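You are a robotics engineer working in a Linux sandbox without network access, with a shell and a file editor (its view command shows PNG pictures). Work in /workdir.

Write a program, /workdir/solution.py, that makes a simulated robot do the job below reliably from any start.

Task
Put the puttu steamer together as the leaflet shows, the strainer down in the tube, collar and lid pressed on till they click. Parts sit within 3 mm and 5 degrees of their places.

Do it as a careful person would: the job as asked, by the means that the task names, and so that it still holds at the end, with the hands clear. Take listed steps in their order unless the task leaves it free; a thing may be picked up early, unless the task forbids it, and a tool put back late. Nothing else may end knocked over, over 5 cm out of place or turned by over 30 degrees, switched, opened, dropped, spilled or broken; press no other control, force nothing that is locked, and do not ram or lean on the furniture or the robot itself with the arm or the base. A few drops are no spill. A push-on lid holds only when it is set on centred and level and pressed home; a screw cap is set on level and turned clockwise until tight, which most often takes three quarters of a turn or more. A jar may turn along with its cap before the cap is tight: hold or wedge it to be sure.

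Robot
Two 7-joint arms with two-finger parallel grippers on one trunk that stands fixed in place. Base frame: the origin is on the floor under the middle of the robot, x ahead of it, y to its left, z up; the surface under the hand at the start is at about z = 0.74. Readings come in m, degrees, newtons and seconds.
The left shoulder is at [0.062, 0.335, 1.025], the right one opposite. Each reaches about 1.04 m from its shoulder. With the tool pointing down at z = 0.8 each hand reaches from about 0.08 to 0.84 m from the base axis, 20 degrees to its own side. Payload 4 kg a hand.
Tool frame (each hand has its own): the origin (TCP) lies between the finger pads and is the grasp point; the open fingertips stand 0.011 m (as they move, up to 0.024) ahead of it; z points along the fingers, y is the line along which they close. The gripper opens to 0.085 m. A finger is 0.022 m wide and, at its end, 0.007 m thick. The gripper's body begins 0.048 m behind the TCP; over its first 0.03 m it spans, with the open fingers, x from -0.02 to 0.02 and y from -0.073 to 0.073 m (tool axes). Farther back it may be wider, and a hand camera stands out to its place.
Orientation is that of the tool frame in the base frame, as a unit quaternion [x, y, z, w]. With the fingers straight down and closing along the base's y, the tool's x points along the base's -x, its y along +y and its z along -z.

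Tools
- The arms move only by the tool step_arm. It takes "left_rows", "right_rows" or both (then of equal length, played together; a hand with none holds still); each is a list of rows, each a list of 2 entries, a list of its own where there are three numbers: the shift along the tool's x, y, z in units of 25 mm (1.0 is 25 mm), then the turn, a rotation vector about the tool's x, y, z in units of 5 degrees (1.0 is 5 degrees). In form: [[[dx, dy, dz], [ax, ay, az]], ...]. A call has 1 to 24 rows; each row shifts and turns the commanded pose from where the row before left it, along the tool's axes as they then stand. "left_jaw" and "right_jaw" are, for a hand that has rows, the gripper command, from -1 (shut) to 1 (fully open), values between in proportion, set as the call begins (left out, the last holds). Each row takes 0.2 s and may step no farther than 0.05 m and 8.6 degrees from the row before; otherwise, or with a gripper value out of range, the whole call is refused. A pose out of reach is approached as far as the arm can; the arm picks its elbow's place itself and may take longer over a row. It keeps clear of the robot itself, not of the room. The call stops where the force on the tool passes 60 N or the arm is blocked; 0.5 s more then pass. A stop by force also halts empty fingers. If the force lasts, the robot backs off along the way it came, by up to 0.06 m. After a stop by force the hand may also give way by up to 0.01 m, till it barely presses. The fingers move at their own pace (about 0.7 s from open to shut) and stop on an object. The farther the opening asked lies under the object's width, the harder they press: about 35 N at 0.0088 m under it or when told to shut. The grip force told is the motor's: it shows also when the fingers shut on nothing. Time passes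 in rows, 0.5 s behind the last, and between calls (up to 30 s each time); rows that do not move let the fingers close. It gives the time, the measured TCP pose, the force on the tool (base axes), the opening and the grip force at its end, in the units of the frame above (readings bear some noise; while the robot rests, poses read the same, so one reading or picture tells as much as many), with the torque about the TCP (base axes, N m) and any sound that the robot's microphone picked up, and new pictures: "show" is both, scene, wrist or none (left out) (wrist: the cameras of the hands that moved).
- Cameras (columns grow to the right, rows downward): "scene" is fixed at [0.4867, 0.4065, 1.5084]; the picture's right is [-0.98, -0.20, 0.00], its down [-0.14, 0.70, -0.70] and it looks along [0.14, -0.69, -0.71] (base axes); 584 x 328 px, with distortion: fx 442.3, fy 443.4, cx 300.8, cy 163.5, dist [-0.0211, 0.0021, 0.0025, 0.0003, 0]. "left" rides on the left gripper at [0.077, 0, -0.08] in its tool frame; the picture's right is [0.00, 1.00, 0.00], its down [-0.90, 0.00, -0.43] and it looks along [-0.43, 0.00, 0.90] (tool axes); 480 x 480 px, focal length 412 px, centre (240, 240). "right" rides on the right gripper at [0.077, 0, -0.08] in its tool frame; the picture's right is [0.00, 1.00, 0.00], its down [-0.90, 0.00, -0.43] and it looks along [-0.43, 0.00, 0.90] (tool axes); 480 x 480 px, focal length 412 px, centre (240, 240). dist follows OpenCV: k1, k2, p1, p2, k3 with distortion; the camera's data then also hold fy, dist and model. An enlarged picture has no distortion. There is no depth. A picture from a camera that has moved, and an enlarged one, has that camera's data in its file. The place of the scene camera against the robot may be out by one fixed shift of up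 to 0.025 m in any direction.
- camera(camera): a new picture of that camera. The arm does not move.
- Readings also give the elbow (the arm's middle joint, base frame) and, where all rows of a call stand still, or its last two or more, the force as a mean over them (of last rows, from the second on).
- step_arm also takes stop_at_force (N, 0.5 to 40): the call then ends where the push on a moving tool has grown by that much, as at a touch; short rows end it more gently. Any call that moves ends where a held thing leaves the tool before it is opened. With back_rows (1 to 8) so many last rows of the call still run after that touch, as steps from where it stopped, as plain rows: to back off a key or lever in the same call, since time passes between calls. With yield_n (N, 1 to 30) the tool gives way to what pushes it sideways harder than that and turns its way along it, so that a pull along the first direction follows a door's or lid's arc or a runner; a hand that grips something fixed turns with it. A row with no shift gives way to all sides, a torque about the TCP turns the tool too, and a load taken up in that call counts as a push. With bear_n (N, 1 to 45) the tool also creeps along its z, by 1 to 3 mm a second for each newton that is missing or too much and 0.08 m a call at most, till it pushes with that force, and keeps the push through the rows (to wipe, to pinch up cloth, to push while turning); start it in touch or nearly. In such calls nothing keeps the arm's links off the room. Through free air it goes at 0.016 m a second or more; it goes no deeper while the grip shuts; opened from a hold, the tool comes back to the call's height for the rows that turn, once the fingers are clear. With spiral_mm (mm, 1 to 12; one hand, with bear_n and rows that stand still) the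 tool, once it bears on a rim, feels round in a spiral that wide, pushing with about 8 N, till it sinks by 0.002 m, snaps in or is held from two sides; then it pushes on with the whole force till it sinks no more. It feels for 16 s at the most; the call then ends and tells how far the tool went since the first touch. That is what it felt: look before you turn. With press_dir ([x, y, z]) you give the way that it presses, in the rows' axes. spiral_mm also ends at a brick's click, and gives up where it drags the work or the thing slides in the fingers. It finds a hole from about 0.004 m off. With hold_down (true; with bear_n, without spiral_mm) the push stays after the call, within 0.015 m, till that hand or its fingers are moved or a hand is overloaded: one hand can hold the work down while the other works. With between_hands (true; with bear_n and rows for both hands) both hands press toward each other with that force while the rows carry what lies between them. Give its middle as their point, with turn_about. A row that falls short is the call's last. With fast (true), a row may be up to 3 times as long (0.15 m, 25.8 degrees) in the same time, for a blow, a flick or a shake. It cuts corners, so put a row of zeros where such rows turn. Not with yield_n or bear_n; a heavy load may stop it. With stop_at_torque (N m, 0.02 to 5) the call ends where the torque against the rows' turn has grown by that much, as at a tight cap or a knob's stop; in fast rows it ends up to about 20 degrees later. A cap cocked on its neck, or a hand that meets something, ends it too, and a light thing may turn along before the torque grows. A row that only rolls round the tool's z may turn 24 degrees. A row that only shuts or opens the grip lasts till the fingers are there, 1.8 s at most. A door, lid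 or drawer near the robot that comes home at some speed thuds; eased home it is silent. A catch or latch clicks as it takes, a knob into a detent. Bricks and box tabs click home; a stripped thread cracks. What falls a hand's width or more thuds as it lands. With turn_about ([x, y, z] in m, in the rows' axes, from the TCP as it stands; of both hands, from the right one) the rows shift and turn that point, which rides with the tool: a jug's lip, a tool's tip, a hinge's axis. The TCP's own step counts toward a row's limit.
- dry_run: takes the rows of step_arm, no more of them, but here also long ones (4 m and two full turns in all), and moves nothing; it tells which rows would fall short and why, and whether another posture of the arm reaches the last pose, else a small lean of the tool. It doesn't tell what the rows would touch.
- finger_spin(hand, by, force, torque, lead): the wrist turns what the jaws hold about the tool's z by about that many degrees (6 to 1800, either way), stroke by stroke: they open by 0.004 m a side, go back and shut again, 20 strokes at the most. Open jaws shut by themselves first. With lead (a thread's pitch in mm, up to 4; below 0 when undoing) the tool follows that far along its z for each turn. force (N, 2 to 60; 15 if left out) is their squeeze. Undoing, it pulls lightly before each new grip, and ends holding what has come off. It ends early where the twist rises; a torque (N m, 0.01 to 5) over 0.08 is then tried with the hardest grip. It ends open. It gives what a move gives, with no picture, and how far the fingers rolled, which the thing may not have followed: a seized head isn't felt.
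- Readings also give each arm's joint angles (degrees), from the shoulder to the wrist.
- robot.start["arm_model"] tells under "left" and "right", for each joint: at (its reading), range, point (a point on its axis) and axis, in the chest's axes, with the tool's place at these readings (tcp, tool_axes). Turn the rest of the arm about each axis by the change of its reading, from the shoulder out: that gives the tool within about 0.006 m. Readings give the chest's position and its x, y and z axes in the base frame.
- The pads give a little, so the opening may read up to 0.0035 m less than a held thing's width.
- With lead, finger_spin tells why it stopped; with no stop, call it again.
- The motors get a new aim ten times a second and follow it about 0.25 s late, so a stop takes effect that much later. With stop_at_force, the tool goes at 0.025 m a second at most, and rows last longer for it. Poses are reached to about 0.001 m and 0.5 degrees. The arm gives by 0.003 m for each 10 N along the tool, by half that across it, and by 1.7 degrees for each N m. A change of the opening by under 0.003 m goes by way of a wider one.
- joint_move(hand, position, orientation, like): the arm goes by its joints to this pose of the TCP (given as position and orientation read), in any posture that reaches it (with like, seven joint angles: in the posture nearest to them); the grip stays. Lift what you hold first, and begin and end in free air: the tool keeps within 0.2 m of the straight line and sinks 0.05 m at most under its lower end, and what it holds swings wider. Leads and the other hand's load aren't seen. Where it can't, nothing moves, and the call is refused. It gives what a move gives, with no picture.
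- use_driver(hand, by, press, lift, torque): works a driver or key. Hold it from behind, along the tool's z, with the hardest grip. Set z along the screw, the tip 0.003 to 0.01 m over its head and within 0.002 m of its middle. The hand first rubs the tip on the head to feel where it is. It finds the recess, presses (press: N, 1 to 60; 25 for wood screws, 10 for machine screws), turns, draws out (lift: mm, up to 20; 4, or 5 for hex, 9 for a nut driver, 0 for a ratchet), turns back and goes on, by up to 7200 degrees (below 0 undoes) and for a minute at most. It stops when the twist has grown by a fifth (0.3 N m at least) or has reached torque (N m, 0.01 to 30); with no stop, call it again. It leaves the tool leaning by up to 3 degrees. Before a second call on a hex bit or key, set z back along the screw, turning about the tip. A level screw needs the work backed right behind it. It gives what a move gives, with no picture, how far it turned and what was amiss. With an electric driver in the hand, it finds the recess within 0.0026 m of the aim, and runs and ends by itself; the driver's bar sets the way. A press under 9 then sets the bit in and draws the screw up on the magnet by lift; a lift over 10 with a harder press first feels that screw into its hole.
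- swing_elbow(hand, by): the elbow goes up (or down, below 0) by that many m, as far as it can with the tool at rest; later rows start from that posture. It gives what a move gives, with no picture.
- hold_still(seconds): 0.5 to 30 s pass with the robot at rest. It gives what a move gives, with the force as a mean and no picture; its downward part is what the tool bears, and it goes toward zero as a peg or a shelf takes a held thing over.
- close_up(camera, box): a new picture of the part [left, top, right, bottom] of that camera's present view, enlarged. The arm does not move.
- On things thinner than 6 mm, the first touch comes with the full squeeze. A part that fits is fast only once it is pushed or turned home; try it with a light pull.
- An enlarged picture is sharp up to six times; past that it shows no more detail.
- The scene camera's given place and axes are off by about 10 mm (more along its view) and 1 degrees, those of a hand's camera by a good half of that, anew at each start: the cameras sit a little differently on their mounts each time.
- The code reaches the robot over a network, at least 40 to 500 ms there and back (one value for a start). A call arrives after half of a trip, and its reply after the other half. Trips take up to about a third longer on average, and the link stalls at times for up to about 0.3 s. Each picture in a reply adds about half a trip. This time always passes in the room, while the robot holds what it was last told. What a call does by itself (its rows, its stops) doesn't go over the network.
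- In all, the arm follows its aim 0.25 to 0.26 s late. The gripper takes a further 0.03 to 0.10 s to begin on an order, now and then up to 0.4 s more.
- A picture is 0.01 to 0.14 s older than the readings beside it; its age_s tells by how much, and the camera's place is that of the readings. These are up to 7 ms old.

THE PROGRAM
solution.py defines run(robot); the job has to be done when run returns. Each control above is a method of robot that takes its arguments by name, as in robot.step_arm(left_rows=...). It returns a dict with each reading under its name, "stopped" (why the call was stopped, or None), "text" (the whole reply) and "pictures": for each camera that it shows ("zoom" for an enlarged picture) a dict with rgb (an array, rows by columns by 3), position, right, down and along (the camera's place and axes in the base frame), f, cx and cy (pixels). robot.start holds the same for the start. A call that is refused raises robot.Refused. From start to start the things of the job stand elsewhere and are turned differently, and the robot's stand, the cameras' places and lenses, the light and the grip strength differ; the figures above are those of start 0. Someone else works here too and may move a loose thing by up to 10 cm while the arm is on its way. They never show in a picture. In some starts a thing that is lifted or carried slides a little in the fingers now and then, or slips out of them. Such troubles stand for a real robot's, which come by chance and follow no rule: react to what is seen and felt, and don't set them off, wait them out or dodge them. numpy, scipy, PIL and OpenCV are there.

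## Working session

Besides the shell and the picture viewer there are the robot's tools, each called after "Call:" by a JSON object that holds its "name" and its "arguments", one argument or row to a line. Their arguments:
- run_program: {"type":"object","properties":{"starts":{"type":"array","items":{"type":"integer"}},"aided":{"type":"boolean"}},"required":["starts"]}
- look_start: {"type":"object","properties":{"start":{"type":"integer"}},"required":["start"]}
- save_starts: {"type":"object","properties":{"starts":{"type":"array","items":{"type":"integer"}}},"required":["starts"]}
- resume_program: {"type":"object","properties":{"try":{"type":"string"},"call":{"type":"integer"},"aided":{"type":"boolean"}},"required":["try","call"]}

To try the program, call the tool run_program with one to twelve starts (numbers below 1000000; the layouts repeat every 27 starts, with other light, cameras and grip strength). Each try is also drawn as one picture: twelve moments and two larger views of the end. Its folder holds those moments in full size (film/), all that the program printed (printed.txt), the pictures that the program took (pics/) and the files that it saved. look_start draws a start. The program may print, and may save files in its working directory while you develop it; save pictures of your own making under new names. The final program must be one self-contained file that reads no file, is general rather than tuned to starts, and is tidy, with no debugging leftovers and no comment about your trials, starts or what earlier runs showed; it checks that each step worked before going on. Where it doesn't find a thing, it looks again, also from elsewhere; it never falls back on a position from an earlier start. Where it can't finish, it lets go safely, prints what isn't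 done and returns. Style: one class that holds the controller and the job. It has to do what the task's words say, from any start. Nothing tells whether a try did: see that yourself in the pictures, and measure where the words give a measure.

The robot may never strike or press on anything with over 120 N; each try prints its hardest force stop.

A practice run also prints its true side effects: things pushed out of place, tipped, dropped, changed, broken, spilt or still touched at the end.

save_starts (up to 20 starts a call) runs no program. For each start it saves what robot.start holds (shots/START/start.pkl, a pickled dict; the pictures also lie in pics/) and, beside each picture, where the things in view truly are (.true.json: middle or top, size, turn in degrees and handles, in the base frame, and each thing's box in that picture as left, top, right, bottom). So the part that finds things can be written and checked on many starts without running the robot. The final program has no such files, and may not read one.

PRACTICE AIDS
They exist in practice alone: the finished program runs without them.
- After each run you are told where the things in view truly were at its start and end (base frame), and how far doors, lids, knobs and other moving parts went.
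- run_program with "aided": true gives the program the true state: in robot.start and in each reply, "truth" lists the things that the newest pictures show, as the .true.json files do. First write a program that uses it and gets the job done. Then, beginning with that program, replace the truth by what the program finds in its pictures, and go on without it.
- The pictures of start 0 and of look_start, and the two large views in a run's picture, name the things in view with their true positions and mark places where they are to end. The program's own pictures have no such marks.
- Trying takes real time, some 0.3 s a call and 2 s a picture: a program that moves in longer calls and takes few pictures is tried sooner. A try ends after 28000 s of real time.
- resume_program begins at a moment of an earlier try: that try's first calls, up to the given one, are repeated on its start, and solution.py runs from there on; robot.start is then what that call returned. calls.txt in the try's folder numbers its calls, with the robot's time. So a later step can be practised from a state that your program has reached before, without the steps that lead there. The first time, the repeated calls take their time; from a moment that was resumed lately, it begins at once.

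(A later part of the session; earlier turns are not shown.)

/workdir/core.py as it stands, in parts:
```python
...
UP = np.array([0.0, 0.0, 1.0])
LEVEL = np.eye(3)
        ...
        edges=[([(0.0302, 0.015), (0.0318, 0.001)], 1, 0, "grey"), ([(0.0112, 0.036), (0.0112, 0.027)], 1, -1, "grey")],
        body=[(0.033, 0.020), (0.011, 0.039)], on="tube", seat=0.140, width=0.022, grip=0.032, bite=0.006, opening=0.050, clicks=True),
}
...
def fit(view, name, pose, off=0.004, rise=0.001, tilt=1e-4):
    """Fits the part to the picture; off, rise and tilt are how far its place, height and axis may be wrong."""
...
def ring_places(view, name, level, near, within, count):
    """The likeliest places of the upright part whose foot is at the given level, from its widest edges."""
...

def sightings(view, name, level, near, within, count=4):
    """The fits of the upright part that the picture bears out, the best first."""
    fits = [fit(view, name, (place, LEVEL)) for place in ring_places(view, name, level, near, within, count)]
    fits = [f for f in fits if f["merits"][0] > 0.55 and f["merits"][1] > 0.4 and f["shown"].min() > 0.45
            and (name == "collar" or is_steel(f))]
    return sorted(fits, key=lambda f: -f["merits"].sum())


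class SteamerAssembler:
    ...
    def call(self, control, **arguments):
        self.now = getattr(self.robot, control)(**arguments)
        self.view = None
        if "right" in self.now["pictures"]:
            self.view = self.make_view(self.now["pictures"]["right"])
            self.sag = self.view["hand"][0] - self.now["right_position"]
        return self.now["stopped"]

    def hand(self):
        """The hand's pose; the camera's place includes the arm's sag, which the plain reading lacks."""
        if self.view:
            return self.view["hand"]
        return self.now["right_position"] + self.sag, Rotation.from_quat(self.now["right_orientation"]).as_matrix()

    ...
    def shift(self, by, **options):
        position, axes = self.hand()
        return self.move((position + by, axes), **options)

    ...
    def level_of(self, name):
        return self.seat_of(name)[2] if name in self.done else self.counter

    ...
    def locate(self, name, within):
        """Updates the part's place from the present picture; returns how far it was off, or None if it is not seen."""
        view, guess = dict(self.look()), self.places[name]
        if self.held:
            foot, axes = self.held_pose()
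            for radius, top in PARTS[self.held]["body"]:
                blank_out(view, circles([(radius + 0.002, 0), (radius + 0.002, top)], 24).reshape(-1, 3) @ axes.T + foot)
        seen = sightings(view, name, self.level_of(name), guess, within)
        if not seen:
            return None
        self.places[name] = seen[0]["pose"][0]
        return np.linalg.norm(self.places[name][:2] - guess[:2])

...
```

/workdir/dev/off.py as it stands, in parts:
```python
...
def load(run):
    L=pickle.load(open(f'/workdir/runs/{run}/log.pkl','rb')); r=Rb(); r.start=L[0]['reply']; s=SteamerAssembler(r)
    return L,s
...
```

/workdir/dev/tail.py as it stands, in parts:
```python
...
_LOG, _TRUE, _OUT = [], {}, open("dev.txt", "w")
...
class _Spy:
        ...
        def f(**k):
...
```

```bash
cd /workdir/dev; python3 -c "
from off import *
for run in ('008_start1','008_start3','008_start8'):
    L,s=load(run)
    for i,l in enumerate(L):
        r=l['reply']
        if 'heard' in r: print(run,i,repr(r['heard']),r['right_moment'],[(n,t['centre'],t['tilt']) for n,t in l['truth'].items() if n in('collar','tube','lid')])
print(L[-1]['truth']['lid']); print(L[-1]['truth']['collar'])
"; cd ..; for s in 3 8; do tail -16 runs/008_start$s/dev.txt | cut -c1-170| sed 's/check_hold True//; s/(t=[0-9.]*)//'; done
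```

```text
008_start1 18 'snap' [-0.07, -0.05, 0.05] [('tube', [0.441, -0.133, 0.817], 0), ('collar', [0.583, -0.173, 0.85], 0), ('lid', [0.561, -0.349, 0.759], 0)]
008_start1 41 'thud' [-0.02, 0.0, -0.01] [('tube', [0.583, -0.173, 0.922], 0), ('collar', [0.583, -0.172, 0.85], 0), ('lid', [0.561, -0.349, 0.759], 0)]
008_start1 44 'pop' [0.0, 0.02, 0.0] [('tube', [0.583, -0.173, 0.921], 0), ('collar', [0.583, -0.172, 0.85], 0), ('lid', [0.561, -0.349, 0.759], 0)]
008_start1 45 'snap' [0.01, -0.02, 0.01] [('tube', [0.583, -0.173, 0.922], 0), ('collar', [0.583, -0.172, 0.85], 0), ('lid', [0.561, -0.349, 0.759], 0)]
008_start1 58 'snap, pop' [-0.02, 0.08, -0.01] [('tube', [0.583, -0.173, 0.922], 1), ('collar', [0.583, -0.172, 0.85], 0), ('lid', [0.584, -0.173, 1.005], 1)]
008_start1 59 'snap' [-0.01, 0.04, 0.04] [('tube', [0.583, -0.173, 0.922], 0), ('collar', [0.583, -0.172, 0.85], 0), ('lid', [0.583, -0.173, 1.005], 0)]
008_start3 35 'snap' [-0.08, -0.05, 0.01] [('tube', [0.643, -0.269, 0.922], 0), ('collar', [0.643, -0.269, 0.85], 0), ('lid', [0.612, -0.443, 0.759], 0)]
008_start3 61 'pop' [0.03, 0.01, 0.0] [('tube', [0.643, -0.269, 0.922], 0), ('collar', [0.643, -0.269, 0.85], 0), ('lid', [0.643, -0.268, 1.006], 1)]
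008_start3 62 'snap' [-0.04, 0.04, -0.03] [('tube', [0.644, -0.269, 0.922], 0), ('collar', [0.644, -0.269, 0.85], 0), ('lid', [0.644, -0.269, 1.005], 0)]
008_start8 21 'snap' [0.08, 0.05, 0.03] [('tube', [0.681, -0.135, 0.817], 0), ('collar', [0.614, -0.298, 0.85], 0), ('lid', [0.806, -0.479, 0.759], 0)]
008_start8 62 'pop, snap' [-0.07, -0.05, -0.01] [('tube', [0.613, -0.297, 0.922], 0), ('collar', [0.614, -0.297, 0.85], 0), ('lid', [0.614, -0.297, 1.005], 0)]
008_start8 63 'snap' [0.03, 0.04, -0.01] [('tube', [0.614, -0.298, 0.922], 0), ('collar', [0.614, -0.298, 0.85], 0), ('lid', [0.615, -0.298, 1.005], 0)]
{'name': 'black-knobbed steamer lid', 'centre': [0.614, -0.298, 1.005], 'size': [0.066, 0.066, 0.039], 'yaw': -56.0, 'tilt': 0, 'foot_top_z': [0.985, 1.024], 't': 170.3}
{'name': 'red rubber collar', 'centre': [0.614, -0.298, 0.85], 'size': [0.078, 0.078, 0.024], 'yaw': 92.0, 'tilt': 0, 'foot_top_z': [0.838, 0.862], 't': 170.3}
      in hand [-6.5  0.4 49.1] foot [ 612.6 -443.5  768.4] tilt 1.0 | err [-0.7 -0.3 -2.1] true tilt 0  m [94 93] sh [55 60] 
[58] t=157.0  rows=15 p=[ 570.2 -278.9 1080.7] F=[ 0.3  0.4 -0.8] w=22.8 
     travel True q=[ 30.  24.  40.  75. -18.  78.  15.] elbow y -0.2503 
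      in hand [-6.5  0.4 49. ] foot [ 571.  -278.7 1029.9] tilt 0.7 | err [ 0.1 -0.8 -1.6] true tilt 1  m [92 51] sh [55 60] 
     locate tube off 0.5 foot [ 642.8 -269.6  842.8] tilt 0.0 | err [-0.2 -0.6 -1.7] true tilt 0  
[59] t=159.2  rows=6 p=[ 641.4 -269.1 1068.2] F=[-0.2 -0.2 -1.1] w=22.8 
      in hand [-6.5  0.3 49.1] foot [ 642.7 -269.2 1017.4] tilt 0.3 | err [-0.4 -0.2 -2.1] true tilt 1  m [91 48] sh [55 60] 
[60] t=160.9  rows=4 p=[ 642.1 -269.  1053.4] F=[-0.4 -0.1  0.7] w=22.8 
[61] t=163.5  rows=12 saf=4 p=[ 642.1 -268.5 1035.3] F=[ 0.4 -0.5  0.6] w=22.8 STOP touch 9  heard: pop
      in hand [-6.7  0.4 49.5] foot [ 643.2 -269.1  984.1] tilt 0.5 | err [ 0.1 -1.1 -2.4] true tilt 1  m [77 47] sh [55 60] 
[62] t=167.8  rows=23 saf=22 p=[ 643. -269. 1033.] F=[-1.1 -1.   1.1] w=22.8 STOP touch 17 heard: snap
      in hand [-6.8  0.7 48.2] foot [ 643.9 -269.3  983.3] tilt 0.8 | err [-0.4 -0.2 -2.2] true tilt 0  m [81 50] sh [55 60] 
[63] t=169.4  rows=3 jaw=-0.2 p=[ 643.1 -268.9 1033. ] F=[-0.4  0.5  0.1] w=34.5 
[64] t=171.7  rows=7 p=[ 643.3 -268.8 1072.8] F=[0.8 0.3 0. ] w=34.5 
     locate lid off 0.3 foot [ 643.1 -269.6  982.9] tilt 0.0 | err [ 0.1 -0.6 -2.6] true tilt 0  
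END {'pot': ([0.683, -0.287, 0.795], 0), 'tube': ([0.643, -0.269, 0.922], 0), 'strainer': ([0.644, -0.269, 0.927], 0), 'collar': ([0.643, -0.269, 0.85], 0), 'lid': ([0.64
     travel True q=[ 27.  18.  34.  81. -12.  75.  11.] elbow y -0.2734 
      in hand [-4.2 -0.8 49.3] foot [ 545.4 -300.  1029.6] tilt 0.3 | err [1.5 2.  0.1] true tilt 1  m [93 65] sh [57 51] 
     locate tube off 0.3 foot [ 615.9 -295.9  844.6] tilt 0.0 | err [1.9 1.1 0.1] true tilt 0  
[59] t=156.3  rows=6 p=[ 610.5 -299.  1072.5] F=[ 1.1 -1.2  0. ] w=22.2 
      in hand [-4.2 -0.8 49.4] foot [ 614.4 -297.1 1021.7] tilt 0.2 | err [1.4 1.8 0.2] true tilt 1  m [91 56] sh [57 51] 
[60] t=158.0  rows=4 p=[ 611.9 -296.2 1054.8] F=[-0.1  0.9 -0.9] w=22.2 
      in hand [-4.5 -0.8 49.6] foot [ 615.4 -294.4 1003.5] tilt 0.3 | err [1.4 1.5 0. ] true tilt 1  m [86 54] sh [57 51] 
[61] t=159.5  rows=3 p=[ 612.7 -298.5 1056.1] F=[ 0.3 -0.3 -0.5] w=22.2 
[62] t=162.2  rows=12 saf=4 p=[ 611.2 -297.4 1036.4] F=[ 0.4 -0.3 -1.7] w=22.2 STOP touch 9  heard: pop, snap
      in hand [-4.1 -0.8 49.7] foot [ 615.5 -295.7  985.2] tilt 0.9 | err [ 1.2  1.3 -0.3] true tilt 0  m [79 51] sh [57 51] 
[63] t=166.4  rows=23 saf=22 p=[ 612.1 -298.  1036.2] F=[-0.4 -0.7  0.2] w=22.2 STOP touch 17 heard: snap
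      in hand [-4.4 -0.5 49.2] foot [ 616.2 -296.   985.5] tilt 0.9 | err [ 0.9  2.1 -0. ] true tilt 0  m [82 47] sh [57 51] 
[64] t=168.1  rows=3 jaw=-0.2 p=[ 611.3 -299.1 1035.3] F=[ 0.  -0.3 -1.2] w=34.3 
[65] t=170.3  rows=7 p=[ 610.2 -297.8 1075.8] F=[ 0.9 -0.9  0.3] w=34.3 
     locate lid off 0.6 foot [ 615.4 -296.2  985.3] tilt 0.0 | err [ 1.4  1.8 -0.2] true tilt 0  
END {'pot': ([0.654, -0.315, 0.795], 0), 'tube': ([0.614, -0.298, 0.922], 0), 'strainer': ([0.614, -0.298, 0.927], 0), 'collar': ([0.614, -0.298, 0.85], 0), 'lid': ([0.61
```

```bash
cd /workdir; cat > dev/exp2.py <<'EOF'
import numpy as np
from scipy.spatial.transform import Rotation
np.set_printoptions(precision=1, suppress=True, floatmode="fixed")
STILL=[[0,0,0],[0,0,0]]
class X:
    def __init__(s, robot):
        s.r=robot; s.now=robot.start; s.A=Rotation.from_quat(s.now["right_orientation"]).as_matrix(); s.p0=np.array(s.now["right_position"]); s.out=open("dev.txt","w")
    def go(s, d, n=1, still=3, show="none", who=("rubber collar",), **o):
        s.now=s.r.step_arm(right_rows=[[(s.A.T@np.array(d,float)/25/n).tolist(),[0,0,0]]]*n+[STILL]*still, show=show, **o); r=s.now
        t=[(t["name"].split()[-1], t["centre"], t["tilt"]) for t in r.get("truth") or [] if t["name"].endswith(who)] if show!="none" else ""
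        F=np.array(r.get("right_mean force", r["right_force"]))
        print(d, (np.array(r["right_position"])-s.p0)*1000, "F", F, "M", r["right_moment"], f"w {r['right_width']*1000:.1f}", r.get("heard",""), "STOP" if r["stopped"] else "", t, file=s.out, flush=True)
        return F
EOF
cat dev/exp2.py - > solution.py <<'EOF'
def run(robot):
    x=X(robot); x.go([0,0,-4],show="wrist")
    for k in range(30):
        if x.go([0,0,-1.2],show="wrist" if k%4==3 else "none")[2]>30: break
    for k in range(14): x.go([0,0,1.5],show="wrist" if k%4==3 else "none",who=("rubber collar","pot"))
EOF
grep -E '^\[(19|61)\]' runs/008_start8/dev.txt; sed -n '19,21p' runs/008_start8/calls.txt | cut -c1-100
```

```text
[19] t=56.2  rows=4 p=[ 614.6 -298.2  884.5] F=[ 0.   0.5 -0.2] w=78.1 
[61] t=159.5  rows=3 p=[ 612.7 -298.5 1056.1] F=[ 0.3 -0.3 -0.5] w=22.2 
19 56.2 s step_arm
20 58.7 s step_arm
21 61.9 s step_arm
```

Call:
{"name": "resume_program", "arguments": {
  "try": "008_start8",
  "call": 19,
  "aided": true
}}

```text
start 8: the program ran to its end; ended at 122 s after 44 calls; force stops 0; side effects: puttu pot is still touched; puttu collar is still touched; picture: runs/010_start8/film.png
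truly, at the start (base frame, m): round-bellied steamer pot middle [0.656, -0.316, 0.795], turned -88.0 degrees; steamer tube middle [0.681, -0.135, 0.817], turned -143.0 degrees; long-stemmed strainer middle [0.588, -0.118, 0.801], turned 76.0 degrees; red rubber collar middle [0.491, -0.11, 0.752], turned 76.0 degrees; black-knobbed steamer lid middle [0.806, -0.479, 0.759], turned -74.0 degrees; flat brass ring middle [0.604, 0.058, 0.747], turned -90.0 degrees; brass ball stem middle [0.624, -0.032, 0.779], turned 90.0 degrees; tall vase stem middle [0.644, 0.148, 0.785], turned 90.0 degrees; pointed brass finial middle [0.579, 0.243, 0.772], turned 90.0 degrees
truly, at the end (base frame, m): round-bellied steamer pot middle [0.643, -0.316, 0.798], turned -89.0 degrees; steamer tube middle [0.681, -0.135, 0.817], turned -143.0 degrees; long-stemmed strainer middle [0.588, -0.118, 0.801], turned 76.0 degrees; red rubber collar middle [0.612, -0.298, 0.858], turned 92.0 degrees; black-knobbed steamer lid middle [0.806, -0.479, 0.759], turned -74.0 degrees; brass ball stem middle [0.624, -0.032, 0.779], turned 90.0 degrees; cotton wick middle [0.749, -0.024, 0.761], turned -129.0 degrees; leaflet middle [0.968, -0.28, 0.873], turned -89.0 degrees; cotton wick middle [0.799, -0.024, 0.761], turned 59.0 degrees; pointed brass finial middle [0.579, 0.243, 0.772], turned 90.0 degrees; cotton wick middle [0.749, 0.024, 0.761], turned -176.0 degrees; flat brass ring middle [0.604, 0.058, 0.747], turned -90.0 degrees; cotton wick middle [0.799, 0.024, 0.761], turned 12.0 degrees; steel wick tray middle [0.774, 0.048, 0.744], turned -90.0 degrees; brass lamp foot middle [0.704, 0.273, 0.778], turned 90.0 degrees; tall vase stem middle [0.644, 0.148, 0.785], turned 90.0 degrees
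```

```bash
cd /workdir; cut -c1-190 runs/010_start8/dev.txt
```

```text
[0, 0, -4] [-0.5 -1.1 -5.4] F [-0.3 -0.1 -0.4] M [-0.01, 0.02, 0.0] w 78.0   [('collar', [0.614, -0.299, 0.863], 3)]
[0, 0, -1.2] [-0.1 -0.9 -6.6] F [-0.1  0.1 -0.4] M [0.01, 0.0, -0.04] w 78.0   
[0, 0, -1.2] [-0.5 -1.0 -7.9] F [1.7 0.3 0.6] M [0.0, -0.03, 0.02] w 78.0   
[0, 0, -1.2] [-0.3 -0.8 -8.2] F [0.7 0.5 2.4] M [-0.01, 0.03, -0.02] w 78.0   
[0, 0, -1.2] [ 0.2 -0.4 -9.0] F [1.0 0.8 3.5] M [-0.08, 0.05, -0.01] w 78.0   [('collar', [0.615, -0.299, 0.859], 3)]
[0, 0, -1.2] [  0.2  -0.2 -11.6] F [ 0.8  0.9 -0.6] M [0.04, -0.01, 0.02] w 78.0   
[0, 0, -1.2] [  0.2  -0.4 -12.2] F [ 0.2  0.5 -0.1] M [0.03, 0.0, 0.01] w 78.0   
[0, 0, -1.2] [  0.2  -0.4 -14.8] F [ 0.2  0.3 -0.3] M [-0.01, 0.0, 0.01] w 78.0   
[0, 0, -1.2] [  0.0   0.0 -15.1] F [1.9 1.0 0.9] M [0.0, 0.01, 0.01] w 78.0   [('collar', [0.615, -0.298, 0.853], 3)]
[0, 0, -1.2] [ -0.1   0.0 -15.3] F [3.1 1.4 1.2] M [0.01, -0.03, 0.02] w 78.0   
[0, 0, -1.2] [  0.2   0.0 -16.7] F [0.8 0.4 1.9] M [0.06, 0.08, 0.01] w 78.0   
[0, 0, -1.2] [  0.2   0.0 -16.8] F [1.0 0.3 2.8] M [0.01, 0.08, -0.01] w 78.0   
[0, 0, -1.2] [  0.8   0.0 -17.8] F [0.8 1.2 4.6] M [0.11, 0.08, -0.06] w 78.0 snap  [('collar', [0.615, -0.298, 0.85], 0)]
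[0, 0, -1.2] [  0.8  -0.1 -17.8] F [1.0 1.4 5.9] M [0.16, 0.08, -0.05] w 78.0   
[0, 0, -1.2] [  0.8   0.0 -17.8] F [0.6 0.5 7.4] M [0.17, 0.08, 0.0] w 78.0   
[0, 0, -1.2] [  0.7  -0.1 -17.8] F [1.7 0.7 8.1] M [0.14, 0.06, -0.05] w 78.0   
[0, 0, -1.2] [  0.7  -0.1 -17.8] F [ 0.3  1.1 11.3] M [0.11, 0.06, -0.03] w 78.0   [('collar', [0.615, -0.298, 0.85], 0)]
[0, 0, -1.2] [  0.7  -0.1 -17.8] F [ 0.1  1.1 13.1] M [0.15, 0.08, -0.02] w 78.0   
[0, 0, -1.2] [  0.7  -0.1 -17.8] F [-0.5  0.9 14.8] M [0.12, 0.09, 0.0] w 78.0   
[0, 0, -1.2] [  0.8  -0.1 -17.8] F [-3.3  0.2 16.8] M [0.13, 0.07, 0.0] w 78.0   
[0, 0, -1.2] [  0.8  -0.1 -17.8] F [-4.7  0.1 19.8] M [0.11, 0.08, 0.02] w 78.0   [('collar', [0.615, -0.298, 0.85], 0)]
[0, 0, -1.2] [  1.0  -0.1 -18.3] F [-5.0  0.3 22.2] M [0.03, 0.06, 0.05] w 78.0   
[0, 0, -1.2] [  1.2  -0.1 -19.8] F [-5.1  1.7 22.4] M [-0.01, 0.05, 0.02] w 78.0   
[0, 0, -1.2] [  1.3  -0.1 -20.1] F [-3.7  0.8 22.1] M [0.02, 0.03, 0.05] w 78.0   
[0, 0, -1.2] [  1.5  -0.1 -21.2] F [-3.7  0.9 22.6] M [-0.01, 0.02, 0.04] w 78.0   [('collar', [0.616, -0.298, 0.85], 0)]
[0, 0, -1.2] [  1.6  -0.1 -22.1] F [-3.5  1.1 23.2] M [0.0, 0.07, 0.07] w 77.5   
[0, 0, -1.2] [  1.6  -0.1 -22.1] F [-3.1  0.6 24.8] M [0.06, 0.06, 0.07] w 78.2   
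[0, 0, -1.2] [  1.7  -0.1 -22.2] F [-4.8  1.1 27.0] M [-0.04, 0.09, 0.04] w 78.2   
[0, 0, -1.2] [  1.7  -0.1 -22.2] F [-5.5  1.3 28.4] M [-0.03, 0.1, 0.06] w 78.2   [('collar', [0.616, -0.298, 0.85], 0)]
[0, 0, -1.2] [  1.8  -0.1 -23.0] F [-6.3  1.7 31.3] M [0.23, 0.05, 0.12] w 77.9   
[0, 0, 1.5] [  2.4  -0.7 -30.3] F [ 2.4  0.6 15.0] M [0.01, -0.02, 0.15] w 77.9   
[0, 0, 1.5] [  2.4  -0.7 -30.3] F [ 3.6 -0.1 13.4] M [0.04, -0.03, 0.12] w 77.9   
[0, 0, 1.5] [  2.3  -0.7 -30.3] F [ 2.9 -0.7 10.7] M [0.06, -0.02, 0.12] w 77.9   
[0, 0, 1.5] [  2.3  -0.7 -30.3] F [3.3 0.2 9.0] M [0.01, -0.07, 0.11] w 77.9   [('pot', [0.656, -0.317, 0.795], 0), ('collar', [0.616, -0.299, 0.85], 0)]
[0, 0, 1.5] [  2.2  -0.8 -30.3] F [3.9 0.3 5.8] M [0.13, -0.04, 0.1] w 77.9   
[0, 0, 1.5] [  0.3  -0.8 -30.4] F [2.6 1.2 3.5] M [0.08, 0.04, -0.03] w 77.9   
[0, 0, 1.5] [ -0.6  -1.0 -30.4] F [2.6 0.0 2.4] M [0.08, 0.01, 0.04] w 77.9   
[0, 0, 1.5] [ -0.6  -1.0 -30.4] F [ 0.9  0.5 -1.3] M [-0.02, -0.04, 0.1] w 77.9   [('pot', [0.653, -0.317, 0.795], 0), ('collar', [0.613, -0.299, 0.85], 0)]
[0, 0, 1.5] [ -0.4  -1.1 -29.7] F [ 0.1  0.0 -5.5] M [0.14, 0.07, -0.02] w 77.9   
[0, 0, 1.5] [ -0.2  -1.1 -28.3] F [ 0.1 -0.3 -6.0] M [0.08, 0.04, -0.04] w 77.9   
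[0, 0, 1.5] [ -0.4  -0.8 -26.6] F [ 0.2  0.0 -6.2] M [0.04, 0.07, 0.02] w 77.9   
[0, 0, 1.5] [ -0.2  -0.6 -25.0] F [-0.1 -0.2 -6.5] M [0.08, 0.06, 0.05] w 77.9   [('pot', [0.646, -0.317, 0.796], 7), ('collar', [0.613, -0.299, 0.856], 7)]
[0, 0, 1.5] [ -0.7  -0.7 -24.1] F [-0.1 -0.1 -6.4] M [0.07, 0.08, -0.03] w 77.9   
[0, 0, 1.5] [ -1.4   0.0 -22.3] F [-0.2  0.3 -6.4] M [0.07, 0.07, 0.03] w 77.9   
```

```bash
cd /workdir; cat dev/exp2.py - > solution.py <<'EOF'
def run(robot):
    W=("rubber collar","lid","tube")
    x=X(robot); x.go([0,0,-7],show="wrist",who=W)
    for k in range(30):
        if x.go([0,0,-1.2],show="wrist" if k%4==3 else "none",who=W)[2]>22: break
    for k in range(14): x.go([0,0,1.5],show="wrist" if k%4==3 else "none",who=W)
EOF
```

```text
(no output)
```

Call:
{"name": "resume_program", "arguments": {
  "try": "008_start8",
  "call": 61,
  "aided": true
}}

```text
start 8: the program ran to its end; ended at 226 s after 45 calls; force stops 0; side effects: none; picture: runs/011_start8/film.png
truly, at the start (base frame, m): round-bellied steamer pot middle [0.656, -0.316, 0.795], turned -88.0 degrees; steamer tube middle [0.681, -0.135, 0.817], turned -143.0 degrees; long-stemmed strainer middle [0.588, -0.118, 0.801], turned 76.0 degrees; red rubber collar middle [0.491, -0.11, 0.752], turned 76.0 degrees; black-knobbed steamer lid middle [0.806, -0.479, 0.759], turned -74.0 degrees; flat brass ring middle [0.604, 0.058, 0.747], turned -90.0 degrees; brass ball stem middle [0.624, -0.032, 0.779], turned 90.0 degrees; tall vase stem middle [0.644, 0.148, 0.785], turned 90.0 degrees; pointed brass finial middle [0.579, 0.243, 0.772], turned 90.0 degrees
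truly, at the end (base frame, m): round-bellied steamer pot middle [0.654, -0.316, 0.795], turned -88.0 degrees; steamer tube middle [0.614, -0.298, 0.922], turned -140.0 degrees; long-stemmed strainer middle [0.588, -0.118, 0.801], turned 76.0 degrees; red rubber collar middle [0.614, -0.298, 0.85], turned 93.0 degrees; black-knobbed steamer lid middle [0.807, -0.478, 0.759], turned -74.0 degrees; pointed brass finial middle [0.579, 0.243, 0.772], turned 90.0 degrees; brass bell collar middle [0.594, 0.403, 0.75], turned -90.0 degrees; brass ball stem middle [0.624, -0.032, 0.779], turned 90.0 degrees; brass lamp foot middle [0.704, 0.273, 0.778], turned 90.0 degrees; tall vase stem middle [0.644, 0.148, 0.785], turned 90.0 degrees; three-cup oil dish middle [0.607, 0.558, 0.754], turned -90.0 degrees; leaflet middle [0.968, -0.28, 0.873], turned -89.0 degrees; five-cup oil dish middle [0.753, 0.468, 0.754], turned -90.0 degrees
```

```bash
cd /workdir; cut -c1-220 runs/011_start8/dev.txt | sed 's/\[0, 0, //'
```

```text
-7] [-1.1  0.2 -8.4] F [-0.3 -0.1 -0.1] M [-0.01, 0.02, 0.0] w 0.0   [('tube', [0.614, -0.298, 0.922], 0), ('collar', [0.614, -0.298, 0.85], 0), ('lid', [0.807, -0.478, 0.759], 0)]
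-1.2] [-0.8  0.2 -9.2] F [-0.1  0.1 -0.0] M [0.01, 0.0, -0.04] w 0.0   
-1.2] [ 0.3 -0.2 -9.2] F [0.1 0.1 0.0] M [0.03, -0.01, -0.02] w 0.0   
-1.2] [  0.4  -0.3 -10.5] F [-0.5  0.0  0.0] M [0.01, -0.01, -0.02] w 0.0   
-1.2] [ -0.4  -0.4 -11.9] F [-0.2  0.1  0.1] M [-0.03, 0.02, -0.02] w 0.0   [('tube', [0.614, -0.298, 0.922], 0), ('collar', [0.614, -0.298, 0.85], 0), ('lid', [0.807, -0.478, 0.759], 0)]
-1.2] [  0.7  -0.1 -13.3] F [-0.0 -0.1 -0.0] M [0.0, 0.01, 0.03] w 0.0   
-1.2] [ -0.4  -0.5 -14.1] F [ 0.1  0.1 -0.1] M [0.03, 0.0, 0.01] w 0.0   
-1.2] [ -0.3  -0.7 -15.5] F [-0.2  0.0  0.1] M [-0.02, 0.02, -0.03] w 0.0   
-1.2] [ -0.3  -0.7 -15.4] F [-0.1 -0.1  0.1] M [-0.01, 0.03, -0.01] w 0.0   [('tube', [0.614, -0.298, 0.922], 0), ('collar', [0.614, -0.298, 0.85], 0), ('lid', [0.807, -0.478, 0.759], 0)]
-1.2] [ -0.3  -0.4 -16.9] F [ 0.1 -0.1  0.0] M [-0.01, -0.02, 0.01] w 0.0   
-1.2] [ -0.4  -0.4 -17.8] F [ 0.2  0.2 -0.1] M [0.0, 0.0, -0.01] w 0.0   
-1.2] [ -0.4  -0.5 -19.8] F [-0.2  0.1 -0.2] M [-0.02, 0.02, 0.01] w 0.0   
-1.2] [  0.0  -0.4 -21.2] F [ 0.1 -0.1 -0.1] M [0.02, 0.01, 0.0] w 0.0   [('tube', [0.614, -0.298, 0.922], 0), ('collar', [0.614, -0.298, 0.85], 0), ('lid', [0.807, -0.478, 0.759], 0)]
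-1.2] [ -0.9  -0.8 -22.5] F [ 0.3 -0.1 -0.1] M [0.03, 0.01, -0.01] w 0.0   
-1.2] [ -0.7  -0.5 -23.5] F [-0.0  0.0  0.1] M [0.02, 0.01, 0.01] w 0.0   
-1.2] [ -0.7  -0.7 -25.6] F [0.2 0.1 0.2] M [0.04, 0.01, -0.02] w 0.0   
-1.2] [ -1.2   0.5 -26.5] F [-0.1  0.0  0.0] M [0.02, 0.01, 0.03] w 0.0   [('tube', [0.614, -0.298, 0.922], 0), ('collar', [0.614, -0.298, 0.85], 0), ('lid', [0.807, -0.478, 0.759], 0)]
-1.2] [ -0.9   0.4 -27.9] F [ 0.0  0.2 -0.1] M [-0.02, 0.0, -0.01] w 0.0   
-1.2] [ -1.0   0.4 -29.1] F [-0.1  0.0 -0.1] M [0.03, -0.01, -0.01] w 0.0   
-1.2] [ -1.0   0.5 -30.2] F [-0.1 -0.2 -0.0] M [0.02, 0.0, 0.03] w 0.0   
-1.2] [ -1.0   0.4 -31.3] F [-0.3  0.1  0.0] M [-0.02, 0.0, 0.02] w 0.0   [('tube', [0.614, -0.298, 0.922], 0), ('collar', [0.614, -0.298, 0.85], 0), ('lid', [0.807, -0.478, 0.759], 0)]
-1.2] [ -1.1   0.5 -32.5] F [-0.3 -0.4 -0.1] M [0.01, 0.03, -0.01] w 0.0   
-1.2] [ -1.0   0.6 -33.4] F [ 0.3 -0.5  0.0] M [-0.03, -0.03, -0.05] w 0.0   
-1.2] [ -0.8   0.6 -35.6] F [0.2 0.1 0.1] M [-0.01, 0.0, 0.0] w 0.0   
-1.2] [ -0.5  -0.1 -36.5] F [-0.1 -0.0 -0.2] M [0.0, 0.0, -0.02] w 0.0   [('tube', [0.614, -0.298, 0.922], 0), ('collar', [0.614, -0.298, 0.85], 0), ('lid', [0.807, -0.478, 0.759], 0)]
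-1.2] [ -0.6  -0.4 -37.7] F [-0.2 -0.0  0.2] M [-0.03, -0.02, -0.03] w 0.0   
-1.2] [ -1.0  -0.4 -39.3] F [0.0 0.2 0.0] M [0.01, 0.01, -0.01] w 0.0   
-1.2] [ -2.1  -0.6 -40.3] F [ 0.0  0.3 -0.2] M [-0.01, -0.04, -0.01] w 0.0   
-1.2] [ -1.8  -0.5 -42.8] F [ 0.1  0.0 -0.1] M [-0.02, -0.04, 0.0] w 0.0   [('tube', [0.614, -0.298, 0.922], 0), ('collar', [0.614, -0.298, 0.85], 0), ('lid', [0.807, -0.478, 0.759], 0)]
-1.2] [ -1.5  -1.3 -42.6] F [-0.3  0.3  0.1] M [-0.03, -0.02, -0.02] w 0.0   
-1.2] [ -1.5  -1.4 -43.8] F [0.1 0.1 0.1] M [0.03, -0.02, 0.01] w 0.0   
1.5] [ -1.6  -1.4 -41.8] F [-0.1 -0.1  0.1] M [0.02, 0.03, 0.0] w 0.0   
1.5] [ -0.4  -0.1 -40.2] F [ 0.1 -0.1  0.3] M [0.0, 0.0, -0.03] w 0.0   
1.5] [ -0.3  -0.2 -38.7] F [ 0.2 -0.0  0.1] M [-0.04, 0.0, 0.0] w 0.0   
1.5] [ -1.5  -0.7 -37.9] F [ 0.1  0.1 -0.3] M [0.01, -0.01, 0.02] w 0.0   [('tube', [0.614, -0.298, 0.922], 0), ('collar', [0.614, -0.298, 0.85], 0), ('lid', [0.807, -0.478, 0.759], 0)]
1.5] [ -0.2  -0.4 -36.0] F [-0.2 -0.1 -0.0] M [-0.01, 0.02, 0.02] w 0.0   
1.5] [ -0.6   0.3 -33.9] F [-0.1 -0.0  0.0] M [0.03, 0.02, -0.01] w 0.0   
1.5] [ -0.6  -0.4 -32.8] F [-0.1  0.2  0.2] M [-0.04, -0.02, 0.02] w 0.0   
1.5] [ -0.6  -0.2 -31.8] F [-0.2  0.0  0.2] M [0.0, -0.01, 0.0] w 0.0   [('tube', [0.614, -0.298, 0.922], 0), ('collar', [0.614, -0.298, 0.85], 0), ('lid', [0.807, -0.478, 0.759], 0)]
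1.5] [ -0.8  -0.2 -30.6] F [-0.1  0.2 -0.2] M [0.03, -0.01, -0.03] w 0.0   
1.5] [ -1.9  -0.7 -28.7] F [-0.1 -0.1  0.2] M [0.01, 0.02, -0.01] w 0.0   
1.5] [ -1.4  -0.6 -26.8] F [-0.3  0.0 -0.3] M [-0.04, 0.02, 0.01] w 0.0   
1.5] [ -1.4  -0.6 -26.9] F [-0.0 -0.1  0.0] M [-0.01, 0.02, -0.03] w 0.0   [('tube', [0.614, -0.298, 0.922], 0), ('collar', [0.614, -0.298, 0.85], 0), ('lid', [0.807, -0.478, 0.759], 0)]
1.5] [ -1.4  -0.8 -24.4] F [-0.1  0.1  0.2] M [-0.03, 0.0, 0.02] w 0.0   
1.5] [ -1.3  -0.5 -22.6] F [ 0.2 -0.2  0.1] M [0.01, 0.03, 0.01] w 0.0   
```

```bash
cd /workdir; python3 - <<'EOF'
s=open('core.py').read()
s=s.replace('''def sightings(view, name, level, near, within, count=4):
    """The fits of the upright part that the picture bears out, the best first."""
    fits = [fit(view, name, (place, LEVEL)) for place in ring_places(view, name, level, near, within, count)]
''','''def sightings(view, name, level, near, within, count=4):
    """The fits of the upright part that the picture bears out, the best first."""
    places = ring_places(view, name, level, near, within, count) + [np.r_[near[:2], level]]
    fits = [fit(view, name, (place, LEVEL), off=0.003) for place in places]
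''')
s=s.replace('''        seen = sightings(view, name, self.level_of(name), guess, within)
''','''        seen = sightings(view, name, self.level_of(name), guess, within)
        seen = [f for f in seen if np.linalg.norm(f["pose"][0] - guess) < 0.003] or seen
''').replace('seat=0.140','seat=0.141')
open('core.py','w').write(s)
EOF
cat > dev/exp3.py <<'EOF'
_mv = SteamerAssembler.move
def _move(s, *g, **o):
    if s.held == "lid" and o.get("stop_at_force") == 4:
        A = s.hand()[1]; p0 = np.array(s.now["right_position"]); out = open("exp.txt", "w")
        def go(d, show):
            s.call("step_arm", right_rows=[[(A.T @ np.array([0, 0, d]) / 25).tolist(), [0, 0, 0]]] + [STILL] * 3, show="wrist" if show else "none"); r = s.now
            F = np.array(r["right_mean force"])
            print(d, (np.array(r["right_position"]) - p0) * 1000, "F", F, f"w {r['right_width']*1000:.1f}", r.get("heard", ""), [(n[0], _TRUE[n]["centre"], _TRUE[n]["tilt"]) for n in ("collar", "tube", "lid")] if show or "heard" in r else "", file=out, flush=True)
            return F
        go(-9, 1)
        for k in range(30):
            if go(-1.2, k % 3 == 2)[2] > 22: break
        for k in range(14): go(1.5, k % 3 == 2)
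        raise RuntimeError("exp done")
    return _mv(s, *g, **o)
SteamerAssembler.move = _move
EOF
cat core.py dev/tail.py dev/exp3.py > solution.py
```

```text
(no output)
```

Call:
{"name": "run_program", "arguments": {
  "starts": [8],
  "aided": true
}}

```text
start 8: the program ran to its end; ended at 238 s after 109 calls; force stops 0; side effects: puttu lid is still touched; picture: runs/012_start8/film.png
truly, at the start (base frame, m): round-bellied steamer pot middle [0.656, -0.316, 0.795], turned -88.0 degrees; steamer tube middle [0.681, -0.135, 0.817], turned -143.0 degrees; long-stemmed strainer middle [0.588, -0.118, 0.801], turned 76.0 degrees; red rubber collar middle [0.491, -0.11, 0.752], turned 76.0 degrees; black-knobbed steamer lid middle [0.806, -0.479, 0.759], turned -74.0 degrees; flat brass ring middle [0.604, 0.058, 0.747], turned -90.0 degrees; brass ball stem middle [0.624, -0.032, 0.779], turned 90.0 degrees; tall vase stem middle [0.644, 0.148, 0.785], turned 90.0 degrees; pointed brass finial middle [0.579, 0.243, 0.772], turned 90.0 degrees
truly, at the end (base frame, m): round-bellied steamer pot middle [0.655, -0.316, 0.795], turned -88.0 degrees; steamer tube middle [0.447, -0.14, 1.001], turned 137.0 degrees; long-stemmed strainer middle [0.448, -0.14, 1.006], turned -4.0 degrees; red rubber collar middle [0.615, -0.298, 0.85], turned 76.0 degrees; black-knobbed steamer lid middle [0.448, -0.146, 1.084], turned -140.0 degrees; pointed brass finial middle [0.579, 0.243, 0.772], turned 90.0 degrees; brass lamp foot middle [0.704, 0.273, 0.778], turned 90.0 degrees; brass ball stem middle [0.624, -0.032, 0.779], turned 90.0 degrees; tall vase stem middle [0.644, 0.148, 0.785], turned 90.0 degrees; flat brass ring middle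 [0.604, 0.058, 0.747], turned -90.0 degrees

  File "solution.py", line 746, in _move
    raise RuntimeError("exp done")
RuntimeError: exp done
```

```bash
cd /workdir; grep -E 'heard|saf=(4|22)' runs/012_start8/dev.txt | cut -c1-140; cut -c1-200 runs/012_start8/exp.txt
```

```text
[21] t=59.9  rows=11 saf=4 p=[ 615.1 -297.7  868.3] F=[-0.3 -0.4 -0.9] w=77.6 STOP touch 8 
[22] t=64.0  rows=23 saf=22 p=[ 614.8 -297.7  866.2] F=[-1.  -0.6  0.6] w=77.6 STOP touch 16 heard: snap
[35] t=93.7  rows=13 saf=4 p=[ 612.7 -298.1  999.9] F=[-0.6  0.9 -0.1] w=57.2 STOP touch 11
[48] t=125.9  rows=24 saf=4 p=[ 607.  -298.6 1064.4] F=[ 0.7  0.2 -0.5] w=13.8 
[49] t=131.3  rows=24 saf=4 p=[ 606.6 -297.1 1001.7] F=[ 0.5 -0.8  1.2] w=13.8 STOP touch 24 heard: pop
[50] t=132.2  rows=1 p=[ 606.3 -296.7 1001.9] F=[ 0.6 -1.3  0.2] w=13.8  heard: snap
[74] t=179.2  rows=4 p=[ 614.4 -298.6 1038.3] F=[-1.   0.9  2.6] w=22.3  heard: pop
[76] t=182.3  rows=4 p=[ 614.1 -298.7 1036.7] F=[-1.5  0.3  7. ] w=22.3  heard: snap
[91] t=205.2  rows=4 p=[ 613.4 -298.3 1030.3] F=[-1.3 -0.2 16.4] w=22.7  heard: snap
[92] t=206.8  rows=4 p=[ 613.3 -298.2 1030.1] F=[-1.5  0.7 14.6] w=22.7  heard: pop
[96] t=213.1  rows=4 p=[ 613.5 -298.1 1030.3] F=[-0.1 -0.3  5.9] w=22.7  heard: snap
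-9 [-0.4  0.8 -9.2] F [-0.1 -0.5 -0.8] w 22.3  [('c', [0.614, -0.298, 0.85], 0), ('t', [0.614, -0.298, 0.922], 0), ('l', [0.615, -0.297, 1.016], 1)]
-1.2 [ 0.  -0.2 -9.4] F [-0.1  0.1 -0.2] w 22.3  
-1.2 [  0.9  -0.8 -10.6] F [-0.5 -0.  -0.3] w 22.3  
-1.2 [  0.9  -0.9 -11.8] F [-0.2  0.3 -0.3] w 22.3  [('c', [0.614, -0.298, 0.85], 0), ('t', [0.615, -0.298, 0.922], 0), ('l', [0.616, -0.298, 1.013], 1)]
-1.2 [  0.7  -0.9 -12.8] F [-0.7  0.1 -0.2] w 22.3  
-1.2 [  0.7  -0.9 -13.8] F [-0.5  0.1 -0.3] w 22.3  
-1.2 [  0.6  -0.7 -15. ] F [-0.4  0.1 -0.3] w 22.3  [('c', [0.614, -0.298, 0.85], 0), ('t', [0.615, -0.298, 0.922], 0), ('l', [0.616, -0.298, 1.01], 1)]
-1.2 [  0.6  -1.  -16.1] F [-0.4  0.  -0.5] w 22.3  
-1.2 [  0.6  -1.  -16.1] F [-0.4  0.1 -0.3] w 22.3  
-1.2 [  0.9  -0.6 -17.2] F [-0.4 -0.1 -0.5] w 22.3  [('c', [0.614, -0.298, 0.85], 0), ('t', [0.615, -0.298, 0.922], 0), ('l', [0.616, -0.298, 1.008], 1)]
-1.2 [  0.8  -0.7 -18.2] F [-0.4  0.2  1.6] w 22.3  
-1.2 [  0.9  -0.7 -18.5] F [-0.5 -0.   3.5] w 22.3 pop [('c', [0.614, -0.298, 0.85], 0), ('t', [0.615, -0.298, 0.922], 0), ('l', [0.616, -0.298, 1.006], 1)]
-1.2 [  0.3  -0.6 -19.1] F [-0.9  0.3  5.2] w 22.3  [('c', [0.614, -0.298, 0.85], 0), ('t', [0.615, -0.298, 0.922], 0), ('l', [0.616, -0.298, 1.006], 1)]
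-1.2 [  0.6  -0.8 -20.1] F [-1.8  0.3  7.5] w 22.3 snap [('c', [0.614, -0.298, 0.85], 0), ('t', [0.615, -0.298, 0.922], 1), ('l', [0.616, -0.298, 1.005], 1)]
-1.2 [  0.5  -0.8 -20.1] F [-1.4  0.3  8.4] w 22.3  
-1.2 [  0.2   0.  -20.2] F [-1.7 -0.3 10.2] w 22.3  [('c', [0.614, -0.298, 0.85], 0), ('t', [0.615, -0.298, 0.922], 0), ('l', [0.615, -0.298, 1.005], 0)]
-1.2 [  0.1  -0.3 -20.2] F [-2.1  0.3 11. ] w 22.3  
-1.2 [  0.   -0.4 -20.4] F [-2.5  0.4 13. ] w 22.3  
-1.2 [ -0.7   0.  -20.7] F [-3.  -0.5 14.4] w 22.3  [('c', [0.614, -0.298, 0.85], 0), ('t', [0.614, -0.298, 0.922], 0), ('l', [0.615, -0.298, 1.005], 0)]
-1.2 [ -0.4   0.1 -21. ] F [-2.8 -0.5 16.6] w 22.7  
-1.2 [ -0.7   0.  -21.2] F [-2.7 -0.8 16.8] w 22.7  
-1.2 [ -0.7  -0.3 -21.6] F [-3.3  0.1 18.2] w 22.7  [('c', [0.614, -0.298, 0.85], 0), ('t', [0.614, -0.298, 0.922], 0), ('l', [0.614, -0.298, 1.005], 0)]
-1.2 [  0.2  -0.1 -22.4] F [-4.   0.  19.6] w 22.7  
-1.2 [  0.4  -0.5 -23.2] F [-3.5  0.7 19.2] w 22.7  
-1.2 [  0.5  -0.4 -24.4] F [-3.7  0.7 19.9] w 22.7  [('c', [0.615, -0.298, 0.85], 0), ('t', [0.614, -0.298, 0.922], 0), ('l', [0.615, -0.298, 1.005], 0)]
-1.2 [  0.   -0.5 -24.9] F [-3.7  1.1 20.4] w 22.7  
-1.2 [ -0.2  -0.4 -25.8] F [-3.7  1.  22.1] w 22.7  
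1.5 [ -0.1  -0.4 -26.3] F [-2.7  0.5 19.5] w 22.7  
1.5 [ -0.1  -0.4 -26.5] F [-2.1  0.6 16.7] w 22.7 snap [('c', [0.615, -0.298, 0.85], 0), ('t', [0.614, -0.298, 0.922], 0), ('l', [0.614, -0.298, 1.005], 0)]
1.5 [ -0.2  -0.3 -26.7] F [-1.   0.8 13.8] w 22.7 pop [('c', [0.615, -0.298, 0.85], 0), ('t', [0.614, -0.298, 0.921], 0), ('l', [0.614, -0.298, 1.005], 0)]
1.5 [  0.3  -0.5 -26.7] F [-1.6  1.2 11.5] w 22.7  
1.5 [  0.2  -0.3 -26.7] F [-1.6  0.5  8.8] w 22.7  
1.5 [  0.1  -0.2 -26.7] F [-1.2  0.1  7. ] w 22.7  [('c', [0.615, -0.298, 0.85], 0), ('t', [0.614, -0.298, 0.922], 0), ('l', [0.614, -0.298, 1.005], 0)]
1.5 [  0.   -0.2 -26.5] F [-0.3 -0.2  4.9] w 22.7 snap [('c', [0.615, -0.298, 0.85], 0), ('t', [0.614, -0.298, 0.922], 0), ('l', [0.614, -0.298, 1.005], 0)]
1.5 [ -0.1  -0.1 -26.5] F [-0.  -0.1  3.3] w 22.7  
1.5 [ -0.1  -0.1 -26.5] F [ 0.4  0.1 -1.3] w 22.7  [('c', [0.615, -0.298, 0.85], 0), ('t', [0.614, -0.298, 0.922], 0), ('l', [0.614, -0.298, 1.005], 0)]
1.5 [  0.   -0.4 -25.1] F [ 0.1  0.1 -2.3] w 22.7  
1.5 [  0.3  -0.4 -24. ] F [-0.1 -0.2 -2. ] w 22.7  
1.5 [  0.2  -0.3 -22.6] F [-0.2 -0.1 -2.1] w 22.7  [('c', [0.615, -0.298, 0.85], 0), ('t', [0.614, -0.298, 0.926], 0), ('l', [0.614, -0.298, 1.009], 0)]
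1.5 [  0.3  -0.3 -21.2] F [ 0.1  0.3 -2.2] w 22.7  
1.5 [  0.2  -0.3 -19.3] F [-0.2 -0.1 -1.9] w 22.7  
```

```bash
cd /workdir; cat > dev/exp3.py <<'EOF'
_sf = SteamerAssembler.set_fingers
def _set(s, opening, **o):
    if s.held == "tube" and opening > 0:
        A = s.hand()[1]; p0 = np.array(s.now["right_position"]); out = open("exp.txt", "w")
        def go(d, tag=""):
            s.call("step_arm", right_rows=[[(A.T @ np.array(d) / 25).tolist(), [0, 0, 0]]] + [STILL] * 3); r = s.now
            F = np.array(r["right_mean force"])
            print(f"{F[0]:.0f},{F[1]:.0f},{F[2]:.0f}" + (f" <{r['heard']}>" if "heard" in r else ""), end=" | ", file=out, flush=True)
            return F
        for c in range(3):
            print("\npress", file=out); n = 0
            while go([0, 0, -1.5])[2] < 18 and n < 16: n += 1
            while go([0, 0, 1.5])[2] > 1 and n > -3: n -= 1
            s.call("hold_still", seconds=3); print("hold", s.now.get("heard"), file=out)
        for ax in np.eye(3)[:2]:
            print("\nside", file=out)
            for d in [1.2] * 5 + [-1.2] * 10 + [1.2] * 5: go(ax * d)
        s.call("hold_still", seconds=3); print("hold", s.now.get("heard"), file=out)
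        _sf(s, opening); s.shift(0.04 * UP); s.call("hold_still", seconds=5); print("hold", s.now.get("heard"), file=out)
        raise RuntimeError("exp done")
    return _sf(s, opening, **o)
SteamerAssembler.set_fingers = _set
EOF
cat core.py dev/tail.py dev/exp3.py > solution.py
```

```text
(no output)
```

Call:
{"name": "run_program", "arguments": {
  "starts": [8],
  "aided": true
}}

```text
start 8: the program ran to its end; ended at 259 s after 136 calls; force stops 0; side effects: none; picture: runs/013_start8/film.png
truly, at the start (base frame, m): round-bellied steamer pot middle [0.656, -0.316, 0.795], turned -88.0 degrees; steamer tube middle [0.681, -0.135, 0.817], turned -143.0 degrees; long-stemmed strainer middle [0.588, -0.118, 0.801], turned 76.0 degrees; red rubber collar middle [0.491, -0.11, 0.752], turned 76.0 degrees; black-knobbed steamer lid middle [0.806, -0.479, 0.759], turned -74.0 degrees; flat brass ring middle [0.604, 0.058, 0.747], turned -90.0 degrees; brass ball stem middle [0.624, -0.032, 0.779], turned 90.0 degrees; tall vase stem middle [0.644, 0.148, 0.785], turned 90.0 degrees; pointed brass finial middle [0.579, 0.243, 0.772], turned 90.0 degrees
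truly, at the end (base frame, m): round-bellied steamer pot middle [0.652, -0.315, 0.795], turned -89.0 degrees; steamer tube middle [0.613, -0.297, 0.922], turned -142.0 degrees; long-stemmed strainer middle [0.588, -0.118, 0.801], turned 76.0 degrees; red rubber collar middle [0.613, -0.297, 0.85], turned 123.0 degrees; black-knobbed steamer lid middle [0.806, -0.479, 0.759], turned -74.0 degrees; pointed brass finial middle [0.579, 0.243, 0.772], turned 90.0 degrees; brass lamp foot middle [0.704, 0.273, 0.778], turned 90.0 degrees; tall vase stem middle [0.644, 0.148, 0.785], turned 90.0 degrees; brass ball stem middle [0.624, -0.032, 0.779], turned 90.0 degrees; flat brass ring middle [0.604, 0.058, 0.747], turned -90.0 degrees
^
  File "solution.py", line 752, in _set
    raise RuntimeError("exp done")
RuntimeError: exp done
```

```bash
cd /workdir; grep -E 'heard|saf=(4|22)' runs/013_start8/dev.txt | cut -c1-140; cat runs/013_start8/exp.txt
```

```text
[18] t=50.3  rows=10 saf=4 p=[ 612.4 -298.2  876.8] F=[0.6 0.1 0.5] w=76.9 STOP touch 5 
[19] t=55.1  rows=23 saf=22 p=[ 610.7 -297.8  868.3] F=[-0.5  0.7  1.1] w=76.9 STOP touch 20
[20] t=56.8  rows=3 jaw=1.0 p=[ 611.5 -298.2  868.1] F=[ 0.8  0.7 -0.8] w=85.2  heard: snap
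[32] t=84.6  rows=13 saf=4 p=[ 615.6 -298.8  997.1] F=[0.5 1.3 1.3] w=57.2 STOP touch 10

press
1,0,1 | -0,1,4 | 1,1,6 | 1,1,8 | 1,1,9 | 2,1,12 | 0,1,14 | -2,1,18 | -3,1,17 | -2,1,14 | 0,1,11 | 0,1,10 | 1,1,6 | 2,1,5 | 2,1,3 | 1,1,0 | hold None

press
1,1,3 | 2,1,5 | 1,-0,6 | 1,-0,9 | -1,1,12 | -0,-0,13 | -1,1,15 | -2,1,17 | -2,1,19 | -2,1,16 | -2,0,13 | -2,0,12 | -1,0,9 | 0,1,7 | 2,0,4 | 1,0,3 | 1,-0,0 | hold None

press
1,2,2 | -0,1,5 | -1,1,7 | 1,2,8 | 1,1,10 | -1,1,11 | -0,2,14 | -3,1,17 | -2,2,18 | -1,2,17 | -1,2,15 | -1,2,14 | 0,1,11 | 1,1,9 | 1,1,6 | 2,1,5 | 3,0,2 | 1,0,-1 | hold None

side
-1,1,-1 | -1,0,-0 | -1,0,-1 | -2,1,0 | -2,0,0 | -0,1,1 | 1,1,2 | 1,1,-0 | 1,1,-1 | 1,1,-1 | 2,0,-2 | 2,1,-0 | 2,0,0 | 2,0,0 | 2,-0,0 | 1,-1,0 | -1,-1,0 | -1,0,1 | -1,1,1 | -1,0,-0 | 
side
-1,-1,-0 | 0,-2,0 | -1,-3,0 | -1,-3,1 | -1,-3,0 | -1,-3,0 | -1,-2,1 | -1,-1,0 | -0,1,0 | 0,1,-0 | 0,2,0 | -1,2,0 | 0,3,1 | 0,3,2 | -0,3,2 | 0,4,3 | -0,3,1 | -0,2,1 | -0,2,2 | -1,2,3 | hold None
hold None
```

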